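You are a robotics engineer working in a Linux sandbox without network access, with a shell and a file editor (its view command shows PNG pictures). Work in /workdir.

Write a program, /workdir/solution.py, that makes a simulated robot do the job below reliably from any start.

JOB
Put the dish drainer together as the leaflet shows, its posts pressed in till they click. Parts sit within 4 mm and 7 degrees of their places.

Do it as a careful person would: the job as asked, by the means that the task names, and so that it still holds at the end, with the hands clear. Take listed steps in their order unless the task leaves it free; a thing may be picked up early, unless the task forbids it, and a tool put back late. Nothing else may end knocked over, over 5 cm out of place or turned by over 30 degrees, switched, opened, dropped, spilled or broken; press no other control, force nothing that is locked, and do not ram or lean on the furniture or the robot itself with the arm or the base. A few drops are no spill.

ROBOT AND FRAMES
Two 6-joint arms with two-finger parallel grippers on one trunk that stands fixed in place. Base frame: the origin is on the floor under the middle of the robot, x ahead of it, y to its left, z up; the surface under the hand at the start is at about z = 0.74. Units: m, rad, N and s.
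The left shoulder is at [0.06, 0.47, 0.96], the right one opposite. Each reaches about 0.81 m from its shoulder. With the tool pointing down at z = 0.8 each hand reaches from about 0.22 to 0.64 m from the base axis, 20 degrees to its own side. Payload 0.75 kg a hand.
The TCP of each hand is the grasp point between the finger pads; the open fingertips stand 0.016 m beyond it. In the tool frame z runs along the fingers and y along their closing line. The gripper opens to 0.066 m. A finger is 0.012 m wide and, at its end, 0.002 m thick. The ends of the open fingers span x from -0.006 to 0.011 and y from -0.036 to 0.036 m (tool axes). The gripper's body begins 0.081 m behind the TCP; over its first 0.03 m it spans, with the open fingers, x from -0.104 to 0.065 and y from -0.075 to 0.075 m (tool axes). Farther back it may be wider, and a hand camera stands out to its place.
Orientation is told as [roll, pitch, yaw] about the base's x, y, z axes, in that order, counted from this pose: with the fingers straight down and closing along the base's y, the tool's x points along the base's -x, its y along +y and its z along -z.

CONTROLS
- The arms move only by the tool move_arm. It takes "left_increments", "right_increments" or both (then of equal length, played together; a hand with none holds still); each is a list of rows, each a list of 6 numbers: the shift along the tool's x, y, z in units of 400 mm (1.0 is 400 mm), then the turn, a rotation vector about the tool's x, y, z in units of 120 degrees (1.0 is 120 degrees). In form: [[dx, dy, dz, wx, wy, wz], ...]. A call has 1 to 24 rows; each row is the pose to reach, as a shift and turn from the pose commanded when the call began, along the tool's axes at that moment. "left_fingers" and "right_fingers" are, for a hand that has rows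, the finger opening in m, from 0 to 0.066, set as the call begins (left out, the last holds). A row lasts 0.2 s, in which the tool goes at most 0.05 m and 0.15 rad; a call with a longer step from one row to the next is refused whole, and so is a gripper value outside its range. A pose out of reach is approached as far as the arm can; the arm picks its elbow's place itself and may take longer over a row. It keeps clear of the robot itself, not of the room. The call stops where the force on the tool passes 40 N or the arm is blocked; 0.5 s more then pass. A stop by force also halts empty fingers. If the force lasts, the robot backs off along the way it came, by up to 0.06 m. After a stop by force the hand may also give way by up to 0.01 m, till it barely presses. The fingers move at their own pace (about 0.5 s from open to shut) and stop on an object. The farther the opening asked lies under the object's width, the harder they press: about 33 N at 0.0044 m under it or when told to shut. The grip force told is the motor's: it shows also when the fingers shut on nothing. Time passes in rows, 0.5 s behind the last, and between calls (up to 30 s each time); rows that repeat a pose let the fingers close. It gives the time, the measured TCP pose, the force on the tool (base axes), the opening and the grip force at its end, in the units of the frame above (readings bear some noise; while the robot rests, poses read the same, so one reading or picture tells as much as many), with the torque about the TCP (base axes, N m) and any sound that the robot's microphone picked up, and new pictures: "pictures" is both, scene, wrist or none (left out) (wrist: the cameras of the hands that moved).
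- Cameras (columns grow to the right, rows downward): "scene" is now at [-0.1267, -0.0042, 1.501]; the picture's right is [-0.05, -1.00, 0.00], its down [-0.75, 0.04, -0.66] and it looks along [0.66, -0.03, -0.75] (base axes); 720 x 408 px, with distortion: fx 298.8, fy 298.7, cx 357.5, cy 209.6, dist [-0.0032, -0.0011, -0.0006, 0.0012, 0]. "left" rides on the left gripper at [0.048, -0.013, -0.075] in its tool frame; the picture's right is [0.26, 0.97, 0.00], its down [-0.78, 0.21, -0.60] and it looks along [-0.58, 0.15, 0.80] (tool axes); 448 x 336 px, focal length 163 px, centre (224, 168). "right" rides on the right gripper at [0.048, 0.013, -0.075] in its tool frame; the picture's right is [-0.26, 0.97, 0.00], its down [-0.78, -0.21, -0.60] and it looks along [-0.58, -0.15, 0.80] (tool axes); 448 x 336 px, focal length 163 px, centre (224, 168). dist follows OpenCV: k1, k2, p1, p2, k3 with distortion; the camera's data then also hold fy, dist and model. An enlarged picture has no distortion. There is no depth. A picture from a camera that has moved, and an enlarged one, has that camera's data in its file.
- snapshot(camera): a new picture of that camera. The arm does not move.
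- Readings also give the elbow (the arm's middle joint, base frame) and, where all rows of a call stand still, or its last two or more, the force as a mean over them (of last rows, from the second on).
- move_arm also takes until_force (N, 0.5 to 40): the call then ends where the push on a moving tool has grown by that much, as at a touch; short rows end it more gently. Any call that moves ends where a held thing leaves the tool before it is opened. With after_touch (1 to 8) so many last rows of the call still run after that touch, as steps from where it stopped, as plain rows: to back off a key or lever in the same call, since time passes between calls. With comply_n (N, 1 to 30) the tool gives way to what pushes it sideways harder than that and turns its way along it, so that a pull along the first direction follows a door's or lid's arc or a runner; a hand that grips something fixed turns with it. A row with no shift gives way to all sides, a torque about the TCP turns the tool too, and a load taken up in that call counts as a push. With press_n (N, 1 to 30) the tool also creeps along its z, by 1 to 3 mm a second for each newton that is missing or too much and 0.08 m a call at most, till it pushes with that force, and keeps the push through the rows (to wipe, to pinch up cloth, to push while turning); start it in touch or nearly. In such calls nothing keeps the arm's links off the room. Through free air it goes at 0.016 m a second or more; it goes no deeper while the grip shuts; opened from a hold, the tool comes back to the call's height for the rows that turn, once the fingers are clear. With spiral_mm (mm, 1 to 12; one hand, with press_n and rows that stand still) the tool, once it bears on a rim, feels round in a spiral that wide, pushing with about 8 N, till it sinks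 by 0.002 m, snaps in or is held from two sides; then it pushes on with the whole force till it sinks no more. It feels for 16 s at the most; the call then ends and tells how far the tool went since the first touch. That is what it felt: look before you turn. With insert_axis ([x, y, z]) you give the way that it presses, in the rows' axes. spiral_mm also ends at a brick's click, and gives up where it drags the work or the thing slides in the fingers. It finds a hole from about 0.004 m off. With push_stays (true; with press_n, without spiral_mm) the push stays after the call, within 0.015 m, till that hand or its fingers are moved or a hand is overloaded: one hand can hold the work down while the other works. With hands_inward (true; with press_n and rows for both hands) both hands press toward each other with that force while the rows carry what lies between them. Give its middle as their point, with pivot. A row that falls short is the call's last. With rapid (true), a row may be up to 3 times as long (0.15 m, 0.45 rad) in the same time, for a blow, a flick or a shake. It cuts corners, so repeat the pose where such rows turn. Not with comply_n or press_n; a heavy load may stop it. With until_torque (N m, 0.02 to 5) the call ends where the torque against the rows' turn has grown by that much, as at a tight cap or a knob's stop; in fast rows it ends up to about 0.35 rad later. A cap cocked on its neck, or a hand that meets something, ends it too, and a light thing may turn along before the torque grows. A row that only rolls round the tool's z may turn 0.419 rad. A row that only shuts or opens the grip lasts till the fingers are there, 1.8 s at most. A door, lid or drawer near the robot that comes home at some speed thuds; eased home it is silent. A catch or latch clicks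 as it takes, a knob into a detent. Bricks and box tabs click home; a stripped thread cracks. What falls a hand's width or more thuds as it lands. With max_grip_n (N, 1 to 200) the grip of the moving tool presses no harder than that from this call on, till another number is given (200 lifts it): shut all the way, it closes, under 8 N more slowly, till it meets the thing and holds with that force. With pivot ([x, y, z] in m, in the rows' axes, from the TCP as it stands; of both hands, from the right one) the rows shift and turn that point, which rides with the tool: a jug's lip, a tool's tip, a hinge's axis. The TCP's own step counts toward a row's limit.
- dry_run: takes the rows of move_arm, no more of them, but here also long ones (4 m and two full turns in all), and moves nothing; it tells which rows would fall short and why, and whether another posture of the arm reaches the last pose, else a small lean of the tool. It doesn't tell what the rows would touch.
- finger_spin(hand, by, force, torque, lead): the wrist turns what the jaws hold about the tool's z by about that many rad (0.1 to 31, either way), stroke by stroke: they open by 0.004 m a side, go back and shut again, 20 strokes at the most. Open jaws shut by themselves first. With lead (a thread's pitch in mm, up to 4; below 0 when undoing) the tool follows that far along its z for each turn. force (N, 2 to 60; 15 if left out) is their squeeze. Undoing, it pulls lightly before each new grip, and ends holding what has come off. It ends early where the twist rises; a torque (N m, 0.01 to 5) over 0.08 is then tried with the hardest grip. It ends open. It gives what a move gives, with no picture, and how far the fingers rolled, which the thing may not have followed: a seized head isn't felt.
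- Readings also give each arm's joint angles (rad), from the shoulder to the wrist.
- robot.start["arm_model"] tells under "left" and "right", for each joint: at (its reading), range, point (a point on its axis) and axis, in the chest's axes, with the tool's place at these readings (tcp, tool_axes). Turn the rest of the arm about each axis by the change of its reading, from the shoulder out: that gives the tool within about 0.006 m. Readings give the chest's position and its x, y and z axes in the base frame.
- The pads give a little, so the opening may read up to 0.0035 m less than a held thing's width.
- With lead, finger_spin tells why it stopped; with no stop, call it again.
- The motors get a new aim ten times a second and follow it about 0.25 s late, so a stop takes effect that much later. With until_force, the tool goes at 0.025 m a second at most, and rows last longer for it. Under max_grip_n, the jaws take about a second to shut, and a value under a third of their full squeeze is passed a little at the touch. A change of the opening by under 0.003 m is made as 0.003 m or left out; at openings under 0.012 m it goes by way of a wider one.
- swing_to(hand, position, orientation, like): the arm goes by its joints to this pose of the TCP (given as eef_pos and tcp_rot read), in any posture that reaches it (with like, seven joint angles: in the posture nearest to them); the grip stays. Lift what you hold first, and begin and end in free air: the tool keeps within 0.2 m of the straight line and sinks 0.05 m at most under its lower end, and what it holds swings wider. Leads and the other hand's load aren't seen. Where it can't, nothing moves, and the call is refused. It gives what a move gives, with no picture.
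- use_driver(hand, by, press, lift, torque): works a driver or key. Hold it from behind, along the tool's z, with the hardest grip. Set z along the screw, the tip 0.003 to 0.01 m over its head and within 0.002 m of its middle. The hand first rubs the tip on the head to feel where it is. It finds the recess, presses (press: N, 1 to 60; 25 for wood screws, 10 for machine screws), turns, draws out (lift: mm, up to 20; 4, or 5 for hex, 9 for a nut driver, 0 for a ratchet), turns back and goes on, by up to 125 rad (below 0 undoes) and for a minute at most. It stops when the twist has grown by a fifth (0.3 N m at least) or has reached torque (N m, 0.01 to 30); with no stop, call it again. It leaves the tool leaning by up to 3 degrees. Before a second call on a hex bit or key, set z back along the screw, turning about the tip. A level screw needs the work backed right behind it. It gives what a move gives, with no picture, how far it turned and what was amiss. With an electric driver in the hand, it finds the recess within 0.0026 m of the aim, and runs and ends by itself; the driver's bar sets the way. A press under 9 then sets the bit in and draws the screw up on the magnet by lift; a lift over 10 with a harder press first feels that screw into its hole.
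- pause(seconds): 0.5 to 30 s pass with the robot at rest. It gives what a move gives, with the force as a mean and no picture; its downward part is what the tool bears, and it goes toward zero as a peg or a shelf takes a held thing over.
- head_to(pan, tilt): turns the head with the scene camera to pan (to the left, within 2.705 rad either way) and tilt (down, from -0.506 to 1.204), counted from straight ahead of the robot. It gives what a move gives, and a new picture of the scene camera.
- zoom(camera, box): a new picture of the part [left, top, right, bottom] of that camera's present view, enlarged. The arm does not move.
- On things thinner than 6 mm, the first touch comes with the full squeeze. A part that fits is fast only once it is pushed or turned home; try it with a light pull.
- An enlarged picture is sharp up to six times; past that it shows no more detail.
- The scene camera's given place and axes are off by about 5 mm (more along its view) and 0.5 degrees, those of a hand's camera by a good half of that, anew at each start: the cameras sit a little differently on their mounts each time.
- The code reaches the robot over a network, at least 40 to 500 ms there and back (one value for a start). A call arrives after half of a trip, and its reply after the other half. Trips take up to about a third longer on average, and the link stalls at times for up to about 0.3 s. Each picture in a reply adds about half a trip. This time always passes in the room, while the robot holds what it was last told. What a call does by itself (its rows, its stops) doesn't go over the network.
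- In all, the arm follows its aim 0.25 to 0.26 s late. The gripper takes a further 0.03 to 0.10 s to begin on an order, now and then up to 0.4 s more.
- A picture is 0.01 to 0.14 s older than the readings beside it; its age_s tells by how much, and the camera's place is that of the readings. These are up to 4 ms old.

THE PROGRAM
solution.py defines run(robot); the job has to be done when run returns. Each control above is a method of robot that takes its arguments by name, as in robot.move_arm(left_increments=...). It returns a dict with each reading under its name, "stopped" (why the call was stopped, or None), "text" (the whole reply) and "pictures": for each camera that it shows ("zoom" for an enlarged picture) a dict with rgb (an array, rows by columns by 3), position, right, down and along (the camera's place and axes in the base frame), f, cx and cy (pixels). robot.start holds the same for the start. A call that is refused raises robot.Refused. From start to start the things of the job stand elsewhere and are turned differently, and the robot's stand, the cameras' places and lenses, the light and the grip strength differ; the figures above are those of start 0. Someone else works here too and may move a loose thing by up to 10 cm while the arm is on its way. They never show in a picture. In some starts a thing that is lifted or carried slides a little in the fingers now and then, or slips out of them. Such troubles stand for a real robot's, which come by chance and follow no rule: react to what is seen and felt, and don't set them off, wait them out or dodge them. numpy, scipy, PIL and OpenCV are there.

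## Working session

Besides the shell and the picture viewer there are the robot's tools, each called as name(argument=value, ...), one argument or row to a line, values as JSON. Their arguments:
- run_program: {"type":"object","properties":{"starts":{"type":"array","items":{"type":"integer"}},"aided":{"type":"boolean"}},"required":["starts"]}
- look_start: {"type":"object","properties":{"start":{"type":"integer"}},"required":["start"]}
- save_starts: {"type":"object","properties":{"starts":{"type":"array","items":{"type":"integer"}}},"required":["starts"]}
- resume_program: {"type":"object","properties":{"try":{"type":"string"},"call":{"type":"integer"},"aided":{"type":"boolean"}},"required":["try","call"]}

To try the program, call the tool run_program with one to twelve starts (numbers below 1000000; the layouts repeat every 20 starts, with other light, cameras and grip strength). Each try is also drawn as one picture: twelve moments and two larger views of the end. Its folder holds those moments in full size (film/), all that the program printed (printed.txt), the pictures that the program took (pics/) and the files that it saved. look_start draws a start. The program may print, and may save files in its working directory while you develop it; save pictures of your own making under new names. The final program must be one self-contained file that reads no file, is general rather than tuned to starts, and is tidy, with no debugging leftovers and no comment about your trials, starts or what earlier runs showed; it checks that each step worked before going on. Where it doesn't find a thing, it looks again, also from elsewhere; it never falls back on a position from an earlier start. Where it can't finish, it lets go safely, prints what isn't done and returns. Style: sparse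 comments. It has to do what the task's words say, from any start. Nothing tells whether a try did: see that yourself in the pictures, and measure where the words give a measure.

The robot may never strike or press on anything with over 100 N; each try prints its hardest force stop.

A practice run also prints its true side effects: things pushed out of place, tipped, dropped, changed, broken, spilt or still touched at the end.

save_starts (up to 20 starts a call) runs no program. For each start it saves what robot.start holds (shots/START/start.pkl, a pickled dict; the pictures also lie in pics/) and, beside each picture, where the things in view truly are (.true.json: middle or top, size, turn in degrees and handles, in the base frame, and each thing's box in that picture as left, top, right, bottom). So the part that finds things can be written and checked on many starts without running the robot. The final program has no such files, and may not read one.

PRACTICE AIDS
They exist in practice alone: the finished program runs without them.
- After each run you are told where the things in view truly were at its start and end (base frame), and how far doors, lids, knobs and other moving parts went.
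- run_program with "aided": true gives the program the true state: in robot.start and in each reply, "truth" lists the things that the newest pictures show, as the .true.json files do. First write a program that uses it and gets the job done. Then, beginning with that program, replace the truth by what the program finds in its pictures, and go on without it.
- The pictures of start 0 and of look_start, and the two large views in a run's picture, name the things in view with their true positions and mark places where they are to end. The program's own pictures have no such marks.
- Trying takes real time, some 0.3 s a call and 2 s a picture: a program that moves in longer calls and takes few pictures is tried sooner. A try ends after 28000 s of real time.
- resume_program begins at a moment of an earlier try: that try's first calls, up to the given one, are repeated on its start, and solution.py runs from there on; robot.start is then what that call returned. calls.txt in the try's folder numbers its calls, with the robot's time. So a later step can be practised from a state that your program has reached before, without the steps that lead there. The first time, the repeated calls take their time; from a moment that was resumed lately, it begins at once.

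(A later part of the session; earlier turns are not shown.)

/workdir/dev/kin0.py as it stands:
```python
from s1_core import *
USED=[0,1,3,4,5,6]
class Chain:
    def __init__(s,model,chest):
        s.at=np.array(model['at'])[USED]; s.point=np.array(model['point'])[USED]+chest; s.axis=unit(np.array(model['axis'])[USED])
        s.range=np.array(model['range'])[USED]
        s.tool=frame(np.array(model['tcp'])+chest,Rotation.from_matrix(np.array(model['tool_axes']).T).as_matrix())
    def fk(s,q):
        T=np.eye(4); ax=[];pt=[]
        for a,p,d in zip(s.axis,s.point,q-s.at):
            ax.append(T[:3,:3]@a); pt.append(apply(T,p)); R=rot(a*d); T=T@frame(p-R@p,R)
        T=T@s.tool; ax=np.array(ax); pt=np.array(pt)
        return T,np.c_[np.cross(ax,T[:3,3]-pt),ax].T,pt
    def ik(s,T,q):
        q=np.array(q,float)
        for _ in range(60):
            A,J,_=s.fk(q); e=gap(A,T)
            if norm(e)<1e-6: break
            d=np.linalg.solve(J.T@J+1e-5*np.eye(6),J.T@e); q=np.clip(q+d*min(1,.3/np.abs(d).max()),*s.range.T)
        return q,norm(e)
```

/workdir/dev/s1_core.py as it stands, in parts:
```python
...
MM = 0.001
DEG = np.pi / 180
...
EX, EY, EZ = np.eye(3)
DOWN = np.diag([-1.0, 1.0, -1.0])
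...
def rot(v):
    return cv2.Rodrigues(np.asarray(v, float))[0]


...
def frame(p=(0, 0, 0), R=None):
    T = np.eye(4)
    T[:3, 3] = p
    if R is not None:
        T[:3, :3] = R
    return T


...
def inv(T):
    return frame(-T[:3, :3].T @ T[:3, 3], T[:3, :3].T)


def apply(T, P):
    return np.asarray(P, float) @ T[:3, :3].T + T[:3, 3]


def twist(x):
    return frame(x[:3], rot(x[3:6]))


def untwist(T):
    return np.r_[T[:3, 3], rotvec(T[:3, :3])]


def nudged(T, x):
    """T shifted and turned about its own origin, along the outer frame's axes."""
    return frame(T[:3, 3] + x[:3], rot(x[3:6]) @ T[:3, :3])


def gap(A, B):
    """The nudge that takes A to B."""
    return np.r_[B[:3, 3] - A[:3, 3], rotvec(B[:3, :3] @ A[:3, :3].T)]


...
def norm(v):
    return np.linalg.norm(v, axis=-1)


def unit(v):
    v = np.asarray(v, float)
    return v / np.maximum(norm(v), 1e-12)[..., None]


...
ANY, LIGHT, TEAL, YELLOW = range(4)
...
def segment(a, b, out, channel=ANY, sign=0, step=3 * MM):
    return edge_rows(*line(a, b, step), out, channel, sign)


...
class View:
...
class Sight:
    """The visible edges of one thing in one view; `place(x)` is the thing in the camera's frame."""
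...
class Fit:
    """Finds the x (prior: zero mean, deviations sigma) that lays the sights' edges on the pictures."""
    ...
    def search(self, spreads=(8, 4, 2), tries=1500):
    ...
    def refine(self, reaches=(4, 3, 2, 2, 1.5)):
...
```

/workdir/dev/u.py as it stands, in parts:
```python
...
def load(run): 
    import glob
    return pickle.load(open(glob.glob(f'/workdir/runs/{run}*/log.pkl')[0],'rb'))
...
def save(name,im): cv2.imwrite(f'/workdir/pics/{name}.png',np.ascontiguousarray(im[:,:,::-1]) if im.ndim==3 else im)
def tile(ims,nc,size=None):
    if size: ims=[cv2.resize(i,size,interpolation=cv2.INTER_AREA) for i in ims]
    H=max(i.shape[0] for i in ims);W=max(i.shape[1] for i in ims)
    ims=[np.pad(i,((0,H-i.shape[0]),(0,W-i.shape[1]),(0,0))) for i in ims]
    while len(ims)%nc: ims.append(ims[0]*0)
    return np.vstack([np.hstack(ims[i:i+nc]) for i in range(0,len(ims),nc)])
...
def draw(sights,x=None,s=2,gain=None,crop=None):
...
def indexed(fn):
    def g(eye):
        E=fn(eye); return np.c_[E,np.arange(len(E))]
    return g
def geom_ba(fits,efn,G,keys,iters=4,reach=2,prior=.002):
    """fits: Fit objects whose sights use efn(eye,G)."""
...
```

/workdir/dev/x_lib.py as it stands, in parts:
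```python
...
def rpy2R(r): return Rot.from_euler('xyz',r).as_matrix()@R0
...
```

```bash
cd /workdir/dev && cat > t7.py <<'E'
from u import *
from kin0 import *
L=load('006'); h='right'
ch=Chain(L[0][2]['arm_model'][h],np.array([0,0,.96]))
print('start',L[0][2][h+'_eef_pos'],L[0][2][h+'_tcp_rot'])
cnt=0
for i,(n,k,r,cmd) in enumerate(L[1:],1):
    if n.startswith('zoom') or n.endswith(':f'): continue
    cnt+=1
    if n[-2]=='s' and cnt%2: continue
    T=frame(r[h+'_eef_pos'],rpy2R(r[h+'_tcp_rot'])); q=ch.ik(T,np.array(r[h+'_joint angles'])[USED])[0]; qc,e=ch.ik(frame(*cmd[h]),q)
    print(i,n[-2:],r['clock'],(cmd[h][0]*1e3).round(0).astype(int),(T[:3,3]*1e3).round(1),((qc-q)*1e3).round(0).astype(int),np.array(r.get(h+'_mean force',r[h+'_ft_force'])).round(1),'STOP' if r['stopped'] else '')
z=[r['pictures']['zoom']['rgb'] for n,k,r,c in L if n.startswith('zoom')]
save('a',tile(z+[[r['pictures'][h]['rgb'] for n,k,r,c in L if n.endswith(':f')][3]],3))
E
python3 t7.py | tr -s ' '
```

```text
start [0.3381, -0.7068, 1.0682] [0.021, 0.026, -0.001]
1 m: 2.0 [ 338 -707 1068] [ 338.1 -706.8 1068.2] [ 0 -23 27 1 -38 -2] [ 0.8 0. -0.4] 
2 :p 3.0 [ 338 -707 1068] [ 338.1 -706.8 1068.1] [ 0 -23 27 1 -38 -2] [ 0.5 -0. 0.6] 
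3 :p 4.1 [ 338 -707 1068] [ 338.1 -706.8 1068.1] [ 0 -23 27 1 -38 -2] [ 0.2 -0.4 0.5] 
4 :p 5.2 [ 338 -707 1068] [ 338.1 -706.8 1068.1] [ 0 -23 27 1 -38 -2] [ 0.2 -0.4 0.1] 
5 :m 9.8 [330 -50 850] [327. -52.6 856.1] [ 3 11 1 -14 -27 7] [-3.2 -4.8 -0.6] 
6 :p 10.9 [330 -50 850] [327.1 -51.6 855.9] [ 2 9 5 -14 -27 5] [-3. -5.4 0.1] 
7 :p 12.0 [330 -50 850] [327.2 -51.3 856. ] [ 2 8 7 -14 -28 5] [-2.7 -4.9 0. ] 
8 :p 13.6 [330 -50 850] [327.4 -50.9 856.3] [ 2 7 10 -14 -30 5] [-2.9 -4.3 0. ] 
9 :p 16.1 [330 -50 850] [327.5 -50.5 856.4] [ 2 6 12 -14 -31 5] [-2.2 -4. 0.1] 
10 :p 21.7 [330 -50 850] [327.3 -49.8 856. ] [ 1 5 13 -15 -29 7] [-1.9 -3.3 0.4] 
12 s0 23.3 [333 -50 850] [327.7 -49.4 855.9] [ -4 6 10 -14 -31 -1] [-3.1 -4.6 1. ] 
14 s0 24.9 [336 -50 850] [330.5 -50.1 855.3] [ -4 8 5 -14 -27 -2] [-3.6 -5.8 0.1] 
16 s0 26.5 [339 -50 850] [333.8 -50.7 855.8] [ -3 10 3 -14 -28 0] [-4.2 -5.3 -1. ] 
18 s0 28.1 [342 -50 850] [336.7 -50.1 856.3] [ -3 9 6 -14 -30 -1] [-3.6 -6. -0.5] 
20 s0 29.7 [339 -50 850] [336.7 -49.9 856.2] [ 1 3 17 -15 -33 4] [-0.1 -0.4 0.7] 
22 s0 31.2 [336 -50 850] [334.9 -50.8 853.5] [ 4 -4 19 -13 -35 7] [2.1 2.5 0.9] 
24 s0 32.8 [333 -50 850] [331.4 -50.6 851.3] [ 3 -9 21 -15 -35 5] [2.7 2.6 1. ] 
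26 s0 34.4 [330 -50 850] [328.5 -51. 848.9] [ 4 -14 22 -14 -35 6] [2.5 3.7 0.6] 
28 s0 36.0 [327 -50 850] [325.7 -51.9 846.1] [ 6 -19 20 -16 -33 10] [2.8 4.1 0.3] 
30 s0 37.6 [324 -50 850] [321. -51.8 843.5] [ 2 -24 19 -14 -33 6] [ 3.4 4. -1. ] 
32 s0 39.2 [321 -50 850] [318.5 -52.8 840.9] [ 5 -29 19 -15 -33 9] [ 4.2 4.9 -0.9] 
34 s0 40.8 [318 -50 850] [315.9 -52.8 840.3] [ 5 -32 22 -15 -35 9] [ 4.7 6.3 -1.7] 
36 s0 42.4 [321 -50 850] [315.8 -52.9 840.5] [ 0 -26 12 -15 -31 4] [ 2.2 3.2 -1. ] 
38 s0 44.0 [324 -50 850] [316.7 -53.3 841. ] [ -3 -20 3 -15 -27 -1] [-1.9 -0.8 -0.9] 
40 s0 45.5 [327 -50 850] [320.5 -53.1 843.9] [ -2 -15 4 -15 -29 3] [-1.8 -2.3 -1.7] 
42 s0 47.1 [330 -50 850] [324. -51.2 848.5] [ -3 -8 8 -16 -30 -1] [-2.4 -3.2 0. ] 
43 :p 49.7 [330 -50 850] [324.9 -50.7 849.2] [ -3 -9 14 -13 -34 -2] [-1.5 -1.9 -0.6] 
44 s1 50.5 [330 -48 850] [325. -50.6 849.4] [ -1 -4 5 -14 -28 1] [-1.3 -2.5 -1. ] 
46 s1 52.1 [330 -46 850] [326.7 -47.9 853.7] [ 2 3 7 -14 -32 4] [-3.5 -5.1 0.1] 
48 s1 53.7 [330 -42 850] [327.1 -44.5 856.4] [ 3 10 5 -14 -29 6] [-3.5 -5.5 -0.3] 
50 s1 55.3 [330 -39 850] [326.6 -42.5 856. ] [ 3 13 -2 -14 -25 6] [-2.6 -4.9 -0.4] 
52 s1 56.9 [330 -39 850] [326.9 -40.1 855.6] [ 1 5 11 -14 -30 4] [-2. -3.6 -0.5] 
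54 s1 58.5 [330 -42 850] [326.3 -40.5 854.4] [ -2 -4 22 -16 -34 1] [1.6 2.9 1.3] 
56 s1 60.0 [330 -46 850] [325.5 -44.8 850.1] [ -3 -12 22 -14 -38 0] [1. 4.1 0.6] 
58 s1 61.6 [330 -48 850] [325.3 -48.1 846.7] [ -3 -20 24 -15 -38 1] [ 2.8 4.2 -0.8] 
60 s1 63.2 [330 -52 850] [324.5 -51.9 842.7] [ -3 -28 23 -16 -38 -1] [ 2.3 5.7 -0.8] 
62 s1 64.9 [330 -55 850] [324.6 -55.7 840.6] [ -2 -31 21 -15 -36 1] [ 3.3 5.5 -0.8] 
64 s1 66.5 [330 -58 850] [324.1 -59.1 840.6] [ -2 -29 17 -15 -35 0] [ 2.9 6.5 -0.6] 
66 s1 68.1 [330 -61 850] [324.6 -62.1 840.5] [ -2 -30 19 -15 -35 1] [ 3.8 6.1 -1.6] 
68 s1 69.7 [330 -61 850] [324.1 -62.9 840.8] [ -2 -27 13 -15 -33 1] [ 2. 2.1 -1.7] 
70 s1 71.3 [330 -58 850] [324.8 -61.8 842.4] [ 2 -18 4 -15 -29 5] [-1. -2.7 -2.4] 
72 s1 72.8 [330 -55 850] [326.9 -58.2 847.1] [ 4 -8 4 -15 -26 7] [-2.6 -2.5 -1.2] 
74 s1 74.4 [330 -52 850] [326.6 -54.6 850.5] [ 3 0 2 -16 -25 6] [-1.8 -4.4 -0.6] 
76 :p 77.8 [330 -50 850] [326.8 -51.9 852.6] [ 2 3 3 -15 -24 6] [-2.5 -4.3 -0.4] 
78 s2 79.4 [330 -50 856] [325.8 -53.3 854.3] [ 2 -5 2 -16 -26 7] [-2.1 -3.5 -0.9] 
80 s2 81.0 [330 -50 862] [326.1 -52.7 858.3] [ 2 -12 8 -16 -28 5] [-2.3 -2.6 -1. ] 
82 s2 82.6 [330 -50 868] [326. -52.5 861.6] [ 2 -20 12 -16 -30 6] [-0.6 -1.3 -2.3] 
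84 s2 84.1 [330 -50 874] [325.6 -52.8 864.2] [ 2 -27 13 -16 -31 5] [-1.3 -1.7 -3.2] 
86 s2 85.7 [330 -50 868] [326.9 -51. 864.7] [ 2 -19 22 -16 -37 5] [ 1.4 2.1 -0.3] 
88 s2 87.3 [330 -50 862] [327.9 -49.7 863.4] [ 2 -11 24 -15 -36 5] [1.7 3.3 0.7] 
90 s2 88.9 [330 -50 856] [327.3 -50. 859.3] [ 1 -4 19 -15 -35 5] [1.5 3.7 0.8] 
92 s2 90.5 [330 -50 850] [327.8 -49.5 857. ] [ 1 5 16 -14 -32 4] [1.3 1.2 1.4] 
94 s2 92.1 [330 -50 844] [328.5 -48. 854.3] [ 1 8 22 -14 -36 5] [0.2 0.3 1.1] 
96 s2 93.7 [330 -50 838] [328. -48.6 848.3] [ 1 10 19 -16 -36 6] [0. 0.7 1.5] 
98 s2 95.3 [330 -50 832] [328.1 -48.1 842.9] [ 0 11 19 -15 -36 5] [0. 1. 1.4] 
100 s2 96.9 [330 -50 826] [327.8 -48.2 836.2] [ 0 10 19 -16 -36 6] [0.3 0.2 1.5] 
102 s2 98.5 [330 -50 832] [327.4 -48.7 835.9] [ 0 0 14 -15 -25 4] [0.5 1.1 0.5] 
104 s2 100.1 [330 -50 838] [325.4 -51.7 836.1] [ -1 -8 8 -14 -27 4] [ 0.2 -1.4 -1.3] 
106 s2 101.6 [330 -50 844] [324.3 -53.5 836.6] [ 0 -17 4 -15 -26 4] [-1.2 -1.3 -2.5] 
108 s2 103.2 [330 -50 850] [324. -54.4 838.9] [ 0 -24 3 -15 -26 5] [-1. -1.6 -1.7] 
109 :p 105.8 [330 -50 850] [324.3 -53.4 840.3] [ -1 -24 7 -14 -28 4] [-0.7 -1. -2.1] 
110 :m 107.2 [330 -80 820] [322.4 -82.3 812. ] [ -4 -22 10 -16 -32 0] [ 3.2 5. -1.7] 
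121 :z 119.9 [330 -80 770] [326.5 -77.7 780.6] [ -2 19 7 -20 -31 7] [0.6 1.2 1.2] 
122 :z 121.0 [330 -80 760] [326. -78. 770.1] [ -2 19 5 -21 -32 7] [0.2 0.8 1.5] 
123 :z 122.2 [330 -80 750] [326. -77.8 760.6] [ -3 20 4 -19 -31 5] [-0.1 0.4 1.4] 
124 :z 123.4 [330 -80 740] [326.2 -77.8 757. ] [ -3 34 3 -19 -44 6] [-4.1 -6.4 17. ] 
125 :z 124.7 [330 -80 730] [326.5 -80. 757.6] [ -1 60 -4 -16 -68 7] [ -8.7 -14. 30.8] STOP
126 :z 125.9 [330 -80 720] [327.8 -78. 757.4] [ 0 81 -6 -18 -77 7] [-3.5 -5.1 8. ] 
127 :z 127.1 [330 -80 710] [328. -77.7 757.1] [ 0 104 -11 -18 -92 7] [ -9.4 -15. 25.2] 
128 :z 128.1 [330 -80 700] [327.8 -78.3 757.6] [ 0 129 -17 -16 -115 6] [-12.7 -21. 33.7] STOP
129 :z 129.3 [330 -80 690] [328.1 -77.5 757.4] [ -1 153 -24 -17 -127 6] [-5.3 -6.8 9.7] 
130 :z 130.7 [330 -80 680] [328.1 -77. 757. ] [ -1 176 -32 -17 -141 5] [-10.1 -15.1 28.4] 
131 :z 131.7 [330 -80 670] [327.9 -77.9 757.4] [ -1 202 -41 -14 -163 4] [-0.4 -2.2 3.5] STOP
132 :z 132.9 [330 -80 680] [325.9 -80.8 758.1] [ -1 178 -31 -15 -166 6] [-0. -0.1 -1.4] 
133 :z 134.1 [330 -80 700] [324.8 -82.6 773.2] [ -1 161 -16 -14 -174 4] [ 0.1 0.1 -2.7] 
134 :z 135.3 [330 -80 720] [325.5 -81.8 792.3] [ -1 149 6 -14 -183 3] [-0.1 -0. -3. ] 
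135 :z 136.5 [330 -80 740] [325.5 -81.8 812.3] [ 0 139 25 -14 -195 5] [-0.4 -0.4 -3. ] 
136 :z 137.7 [330 -80 760] [325.9 -81.4 832.6] [ 0 129 44 -14 -204 5] [-0.4 0.2 -2.5] 
137 :z 139.1 [330 -80 800] [326.9 -81.5 872.9] [ 2 109 80 -14 -219 5] [-0.5 -0.2 -2.6] 
```

View /workdir/pics/a.png

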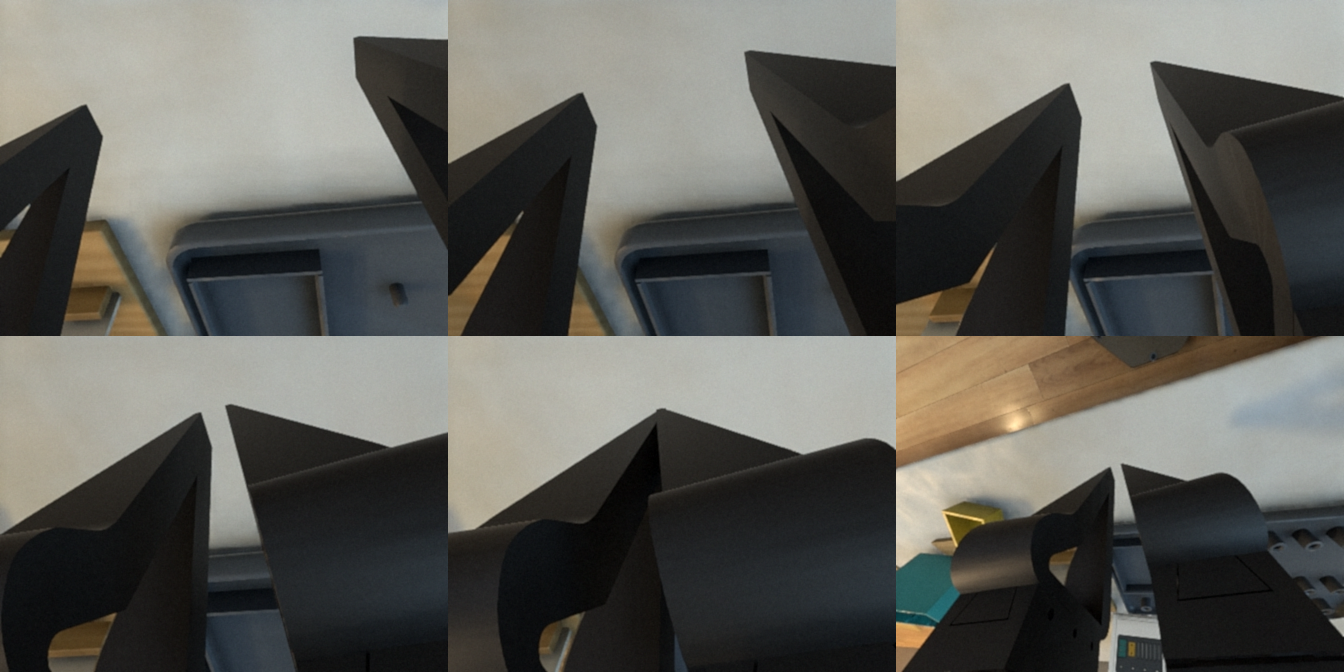

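```bash
cd /workdir/dev && cat > t8.py <<'E'
from u import *
from kin0 import *
for run in ('005_start2','005_start14'):
  L=load(run)
  for h in ('right','left'):
    ch=Chain(L[0][2]['arm_model'][h],np.array([0,0,.96])); A=[];B=[]
    for n,k,r,c in L:
        if h in r.get('pictures',{}):
            T=frame(r[h+'_eef_pos'],rpy2R(r[h+'_tcp_rot'])); F=ch.fk(np.array(r[h+'_joint angles'])[USED])[0]; C=View(r['pictures'][h]).told
            A.append(untwist(inv(T)@C));B.append(untwist(inv(F)@C))
    print(h,np.mean(A,0).round(5),(np.std(A,0)*1e3).round(2),(np.std(B,0)*1e3).round(2))
L=load('006'); h='right'
M=twist(np.mean([untwist(inv(frame(r[h+'_eef_pos'],rpy2R(r[h+'_tcp_rot'])))@View(r['pictures'][h]).told) for n,k,r,c in L if n.endswith(':f')],0))
G=dict(ax=.006,ay=.002,bx=-.006,by=0.,z=.016,ox=.003,oy=.009,ix=-.003,iy=0.)
def fe(w):
    def f(eye):
        E=[]
        for s in (1,-1):
            A=np.array([G['ax'],s*(w/2+G['ay']),G['z']]); O=A+[G['ox'],s*G['oy'],-.02]
            B=np.array([G['bx'],s*(w/2+G['by']),G['z']]); I=B+[G['ix'],s*G['iy'],-.02]; B2=B*[-1,1,1]
            E.append(segment(A+.05*(O-A),O,[1,s*.3,0],LIGHT,1,.0015))
            if s*eye[1]<w/2-.004: E+=[segment(B+.05*(I-B),I,[0,-s,0],LIGHT,1,.0015),segment(B,B2,[0,-s,.3],LIGHT,1,.0015)]
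        return np.vstack(E)
    return indexed(f)
ss=[Sight(View(L[i+1][2]['pictures']['zoom']),fe(r[h+'_grip_width']),lambda x:inv(M@twist(x))) for i,(n,k,r,c) in enumerate(L) if n.endswith(':f')][:4]
f=Fit(ss,[.003]*3+[.3*DEG]*3).search((16,8,4),3000).refine((10,8,6))
for re in (10,6,3,2): geom_ba([f],None,G,'ax ay ox oy ix iy'.split(),3,re,.003)
print(f.x*1e3,[r[h+'_grip_width'] for n,k,r,c in L if n.endswith(':f')])
save('a',tile([draw(s,f.x,1.4)[:330] for s in ss],2))
E
python3 t8.py
```

```text
right [ 0.0479  0.0122 -0.0741 -0.4485 -0.581   1.7594] [0.35 0.3  0.18 1.04 0.7  0.62] [0.44 0.43 0.29 1.16 0.82 0.98]
left [ 0.0488 -0.0132 -0.0746 -0.5439 -0.4171  1.264 ] [0.37 0.22 0.15 1.33 0.62 0.53] [0.43 0.32 0.39 1.15 0.99 0.76]
right [ 0.048   0.0121 -0.0742 -0.4486 -0.5822  1.76  ] [0.38 0.19 0.17 0.71 0.66 0.55] [0.38 0.31 0.43 0.63 0.81 0.92]
left [ 0.0486 -0.0131 -0.0748 -0.5437 -0.4185  1.2655] [0.33 0.3  0.11 0.72 0.82 0.55] [0.43 0.41 0.37 0.84 0.92 0.79]
ax=3.73(0.22) ay=1.93(0.44) ox=4.14(0.28) oy=8.67(0.71) ix=-7.07(0.43) iy=2.00(0.14) support 0.97
ax=3.73(0.22) ay=1.93(0.44) ox=4.14(0.28) oy=8.67(0.71) ix=-7.07(0.43) iy=2.00(0.15) support 0.97
ax=3.74(0.23) ay=1.94(0.44) ox=4.14(0.28) oy=8.66(0.71) ix=-7.06(0.43) iy=2.00(0.15) support 0.97
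ax=3.75(0.23) ay=1.94(0.45) ox=4.15(0.29) oy=8.65(0.72) ix=-7.05(0.44) iy=2.00(0.15) support 0.97
[ 2.2171  6.0558  2.9023 -2.1894  0.8431 -2.544 ] [0.066, 0.0399, 0.0201, 0.0059, 0.0]
```

View /workdir/pics/a.png

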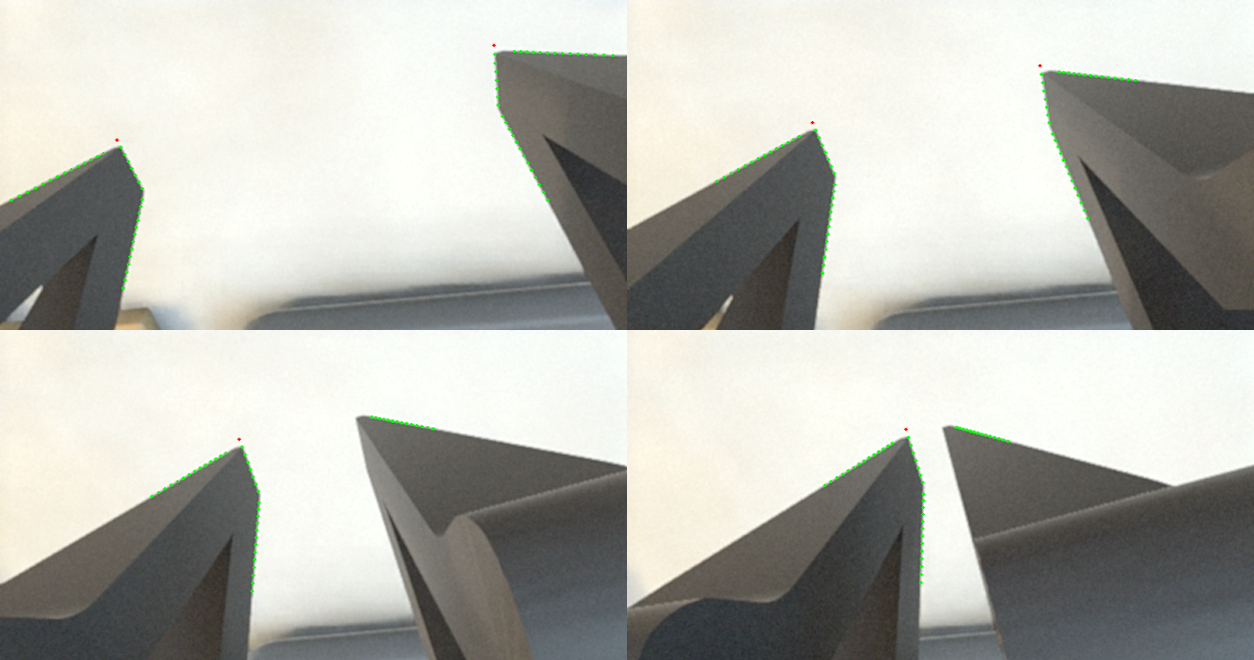

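```bash
cd /workdir/dev && cat > s3_belief.py <<'E'


# ---------------------------------------------------------------- belief

def spread_of(shift_mm, turn_deg):
    return np.r_[np.broadcast_to(shift_mm, 3) * MM, np.broadcast_to(turn_deg, 3) * DEG]


class Belief:
    """One Gaussian over the calibrations (vectors) and the poses of things (frames)."""

    def __init__(self):
        self.value, self.index, self.cov = {}, {}, np.zeros((0, 0))

    def put(self, key, value, sigma):
        sigma = np.asarray(sigma, float)
        if key not in self.index:
            self.index[key] = slice(len(self.cov), len(self.cov) + len(sigma))
            self.cov = np.pad(self.cov, (0, len(sigma)))
        i = self.index[key]
        self.value[key] = value
        self.cov[i, :] = self.cov[:, i] = 0
        self.cov[i, i] = np.diag(sigma ** 2) if sigma.ndim == 1 else sigma

    def loosen(self, key, sigma):
        i = self.index[key]
        self.cov[i, i] += np.diag(sigma ** 2) if sigma.ndim == 1 else sigma

    def sigma(self, key):
        return np.sqrt(np.diag(self.cov)[self.index[key]])

    def stepped(self, key, dx):
        v = self.value[key]
        return nudged(v, dx) if v.ndim == 2 else v + dx

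    def jacobian(self, pose, keys):
        H = np.zeros((6, len(self.cov)))
        T = pose(self.value)
        for key in keys:
            i = self.index[key]
            for k, e in enumerate(np.eye(i.stop - i.start)):
                D = pose({**self.value, key: self.stepped(key, 1e-4 * e)})
                W = D[:3, :3] @ T[:3, :3].T
                H[:, i.start + k] = 1e4 * np.r_[D[:3, 3] - T[:3, 3], (W - W.T)[[2, 0, 1], [1, 2, 0]] / 2]
        return T, H

    def absorb(self, H, root, fit):
        """Takes in a fit of the quantity H.state + noise = root.x."""
        gain = np.linalg.solve(root, H @ self.cov).T
        dx = gain @ fit.x
        self.cov = self.cov - gain @ (np.eye(len(fit.x)) - fit.cov) @ gain.T
        for key, i in self.index.items():
            self.value[key] = self.stepped(key, dx[i])

    def snapshot(self):
        return dict(self.value), self.cov.copy()

    def restore(self, saved):
        self.value.update(saved[0])
        n = len(saved[1])
        self.cov[:n, :] = self.cov[:, :n] = 0
        self.cov[:n, :n] = saved[1]


# ---------------------------------------------------------------- arms

JOINTS = [0, 1, 3, 4, 5, 6]


class Chain:
    """Kinematics of one arm as its motors tell it."""

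    def __init__(self, model, chest):
        self.range = np.array(model["range"])[JOINTS]
        axis, point = unit(np.array(model["axis"])[JOINTS]), np.array(model["point"])[JOINTS] + chest
        T = np.eye(4)
        axes, points = [], []
        for a, p, q in zip(axis, point, np.array(model["at"])[JOINTS]):
            axes.append(T[:3, :3] @ a)
            points.append(apply(T, p))
            R = rot(-q * a)
            T = T @ frame(p - R @ p, R)
        T = T @ frame(np.array(model["tcp"]) + chest, Rotation.from_matrix(np.array(model["tool_axes"]).T).as_matrix())
        self.sign = np.sign([a[k] for a, k in zip(axes, (2, 1, 1, 2, 1, 2))])
        self.shoulder = points[1]
        self.upper = (points[2] - points[1]) * (1, 0, 1)
        self.fore = norm(points[4] - points[2])
        self.hand = norm(T[:3, 3] - points[4])
        self.tool = np.round(T[:3, :3])

    def links(self, q):
        a = q * self.sign
        R = rot(a[0] * EZ) @ rot(a[1] * EY)
        elbow = self.shoulder + R @ self.upper
        R = R @ rot(a[2] * EY)
        wrist = elbow + self.fore * R[:, 2]
        R = R @ rot(a[3] * EZ) @ rot(a[4] * EY) @ rot(a[5] * EZ)
        return elbow, wrist, frame(wrist + self.hand * R[:, 2], R @ self.tool)

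    def forward(self, q):
        return self.links(q)[2]

    def inverse(self, T):
        """Joints for one pose or a stack of them (elbow up, wrist bent down), and the wrist's distance."""
        d = T[..., :3, 3] - self.hand * T[..., :3, 2] - self.shoulder
        l1, l2, far = norm(self.upper), self.fore, norm(d)
        waist = np.arctan2(d[..., 1], d[..., 0])
        aim = np.arctan2(np.hypot(d[..., 0], d[..., 1]), d[..., 2])
        upper = aim - np.arccos(np.clip((l1 ** 2 + far ** 2 - l2 ** 2) / (2 * l1 * far), -1, 1))
        fore = aim + np.arccos(np.clip((l2 ** 2 + far ** 2 - l1 ** 2) / (2 * l2 * far), -1, 1))
        upper = upper - np.arctan2(self.upper[0], self.upper[2])
        arm = Rotation.from_euler("ZY", np.stack([waist, fore], -1)).as_matrix()
        W = np.swapaxes(arm, -1, -2) @ T[..., :3, :3] @ self.tool.T
        roll, spin = np.arctan2(W[..., 1, 2], W[..., 0, 2]), np.arctan2(W[..., 2, 1], -W[..., 2, 0])
        bend = np.arccos(np.clip(W[..., 2, 2], -1, 1))
        return np.stack([waist, upper, fore - upper, roll, bend, spin], -1) * self.sign, far


class Arm:
    """An arm whose true pose is its reading corrected by joint offsets and a shift of its base.

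    Each joint stops short of its command by a dead band, which is learnt while moving
    and added to the commands.
    """

    def __init__(self, side, start, belief):
        self.side, self.belief = side, belief
        self.out = 1 if side == "left" else -1
        self.chain = Chain(start["arm_model"][side], np.array(start["chest position"]))
        belief.put(side, np.zeros(15), np.r_[np.array([1.2, 0.6, 0.6, 3, 2.5, 3]) * DEG, [5 * MM] * 3, spread_of((2.5, 2.5, 4), 0.4)])
        self.read(start)
        self.mount = inv(self.reading) @ View(start["pictures"][side]).told
        self.command = self.reading
        self.band = np.c_[[0, -8, 0, 0, 0, 0], [3, 17, 8, 1.5, 4, 3]] * 1e-3
        self.band_cov = np.array([np.diag(s) ** 2 for s in np.c_[[2, 8, 6, 3, 5, 2], [1.5, 6, 4, 1.5, 2, 2]] * 1e-3])
        self.lead = np.zeros(6)
        self.held = None

    def read(self, reply):
        side = self.side
        R = Rotation.from_euler("xyz", reply[side + "_tcp_rot"]).as_matrix() @ DOWN
        self.reading = frame(reply[side + "_eef_pos"], R)
        self.q = self.chain.inverse(self.reading)[0]
        self.force = np.array(reply.get(side + "_mean force", reply[side + "_ft_force"]), float)
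        self.width = reply[side + "_grip_width"]
        self.squeeze = reply[side + "_grasp_force"]

    def true(self, q, values=None):
        cal = (values or self.belief.value)[self.side]
        T = self.chain.forward(q + cal[:6])
        T[:3, 3] += cal[6:9]
        return T

    @property
    def pose(self):
        return self.true(self.q)

    def lens(self, values):
        return self.mount @ twist(values[self.side][9:])

    def joints(self, T):
        cal = self.belief.value[self.side]
        T = np.array(T)
        T[..., :3, 3] -= cal[6:9]
        q, far = self.chain.inverse(T)
        return q - cal[:6], far

    def comfort(self, T):
        """Joints for the pose or poses, and a cost that is infinite out of reach."""
        q, far = self.joints(T)
        lo, hi = self.chain.range.T
        ok = ((q > lo + 0.07) & (q < hi - 0.07)).all(-1) & (far < 0.592) & (far > 0.16)
        ok &= (q[..., 4] > 0.25) & (np.abs(q[..., 3]) < 1.45) & (np.abs(q[..., 0]) < 2.0)
        cost = (np.maximum(far - 0.565, 0) / 0.03) ** 2 + 0.4 * q[..., 3] ** 2 + (np.maximum(0.6 - q[..., 4], 0) / 0.35) ** 2
        return q, np.where(ok, cost, np.inf)

    def rows(self, path):
        """The rows that take the joints through `path`, with the dead bands taken up."""
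        lo, hi = self.band[:, 0] - self.band[:, 1], self.band[:, 0] + self.band[:, 1]
        poses, at = [self.command], self.q
        self.heading = np.zeros(6)
        for q in path:
            step = q - at
            self.lead = np.clip(self.lead + 14 * np.sign(step) * np.maximum(np.abs(step) - 4e-4, 0), lo, hi)
            self.heading = np.where(self.heading * step < 0, step, self.heading + step)
            poses += self.bridge(poses[-1], self.chain.forward(q + self.lead))
            at = q
        return poses[1:]

    @staticmethod
    def bridge(A, B):
        x = gap(A, B)
        n = int(max(norm(x[:3]) / 0.048, norm(x[3:]) / 0.145)) + 1
        return [nudged(A, x * k / n) for k in range(1, n + 1)]

    def learn(self, travel):
        lead = self.chain.inverse(self.command)[0] - self.q
        for j in range(6):
            P = self.band_cov[j] + np.diag([1.0, 0.4]) * (0.6 * self.band[j, 1]) ** 2 * min(travel, 1.0)
            if abs(self.heading[j]) > 3e-3:
                h = np.array([1, np.sign(self.heading[j])])
                gain = P @ h / (h @ P @ h + (0.8e-3 + 0.05 * self.band[j, 1]) ** 2)
                self.band[j] += gain * np.clip(lead[j] - h @ self.band[j], -0.02, 0.02)
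                self.band[j, 1] = np.clip(self.band[j, 1], 5e-4, 0.04)
                P = P - np.outer(gain, h @ P)
            self.band_cov[j] = P + np.eye(2) * (0.02 * self.band[j, 1]) ** 2
        self.lead = lead
E
cat > t9.py <<'E'
from u import *
exec(open('s3_belief.py').read())
for run in ('005_start2',):
  L=load(run)
  for h in ('right','left'):
    a=Arm(h,L[0][2],Belief()); c=a.chain; print(c.sign,c.shoulder,c.upper,c.fore,c.hand,c.tool.tolist())
    e=[]
    for n,k,r,cmd in L:
        if h+'_eef_pos' in r:
            a.read(r); e.append(np.r_[a.q-np.array(r[h+'_joint angles'])[JOINTS],gap(c.forward(a.q),a.reading)])
    print((np.mean(e,0)*1e3).round(2),(np.std(e,0)*1e3).round(2))
E
python3 t9.py
```

```text
[1. 1. 1. 1. 1. 1.] [ 0.0599 -0.4702  0.96  ] [ 0.0595 -0.      0.3   ] 0.2999438947536649 0.1997125365877641 [[1.0, -0.0, -0.0], [0.0, 1.0, -0.0], [0.0, 0.0, 1.0]]
[ 0.44  0.86 -0.88 -0.15 -0.38  1.33 -0.   -0.   -0.   -0.   -0.    0.  ] [0.7  0.98 2.   1.1  1.38 1.04 0.   0.   0.   0.   0.   0.  ]
[-1.  1.  1. -1.  1. -1.] [0.0599 0.4698 0.96  ] [ 0.0595 -0.      0.3   ] 0.3000311650529968 0.19971056052655026 [[1.0, 0.0, -0.0], [-0.0, 1.0, 0.0], [0.0, -0.0, 1.0]]
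[-0.49 -0.48  1.06 -0.59 -1.2   0.31  0.   -0.   -0.    0.   -0.    0.  ] [0.78 1.03 1.68 1.02 1.4  1.14 0.   0.   0.   0.   0.   0.  ]
```

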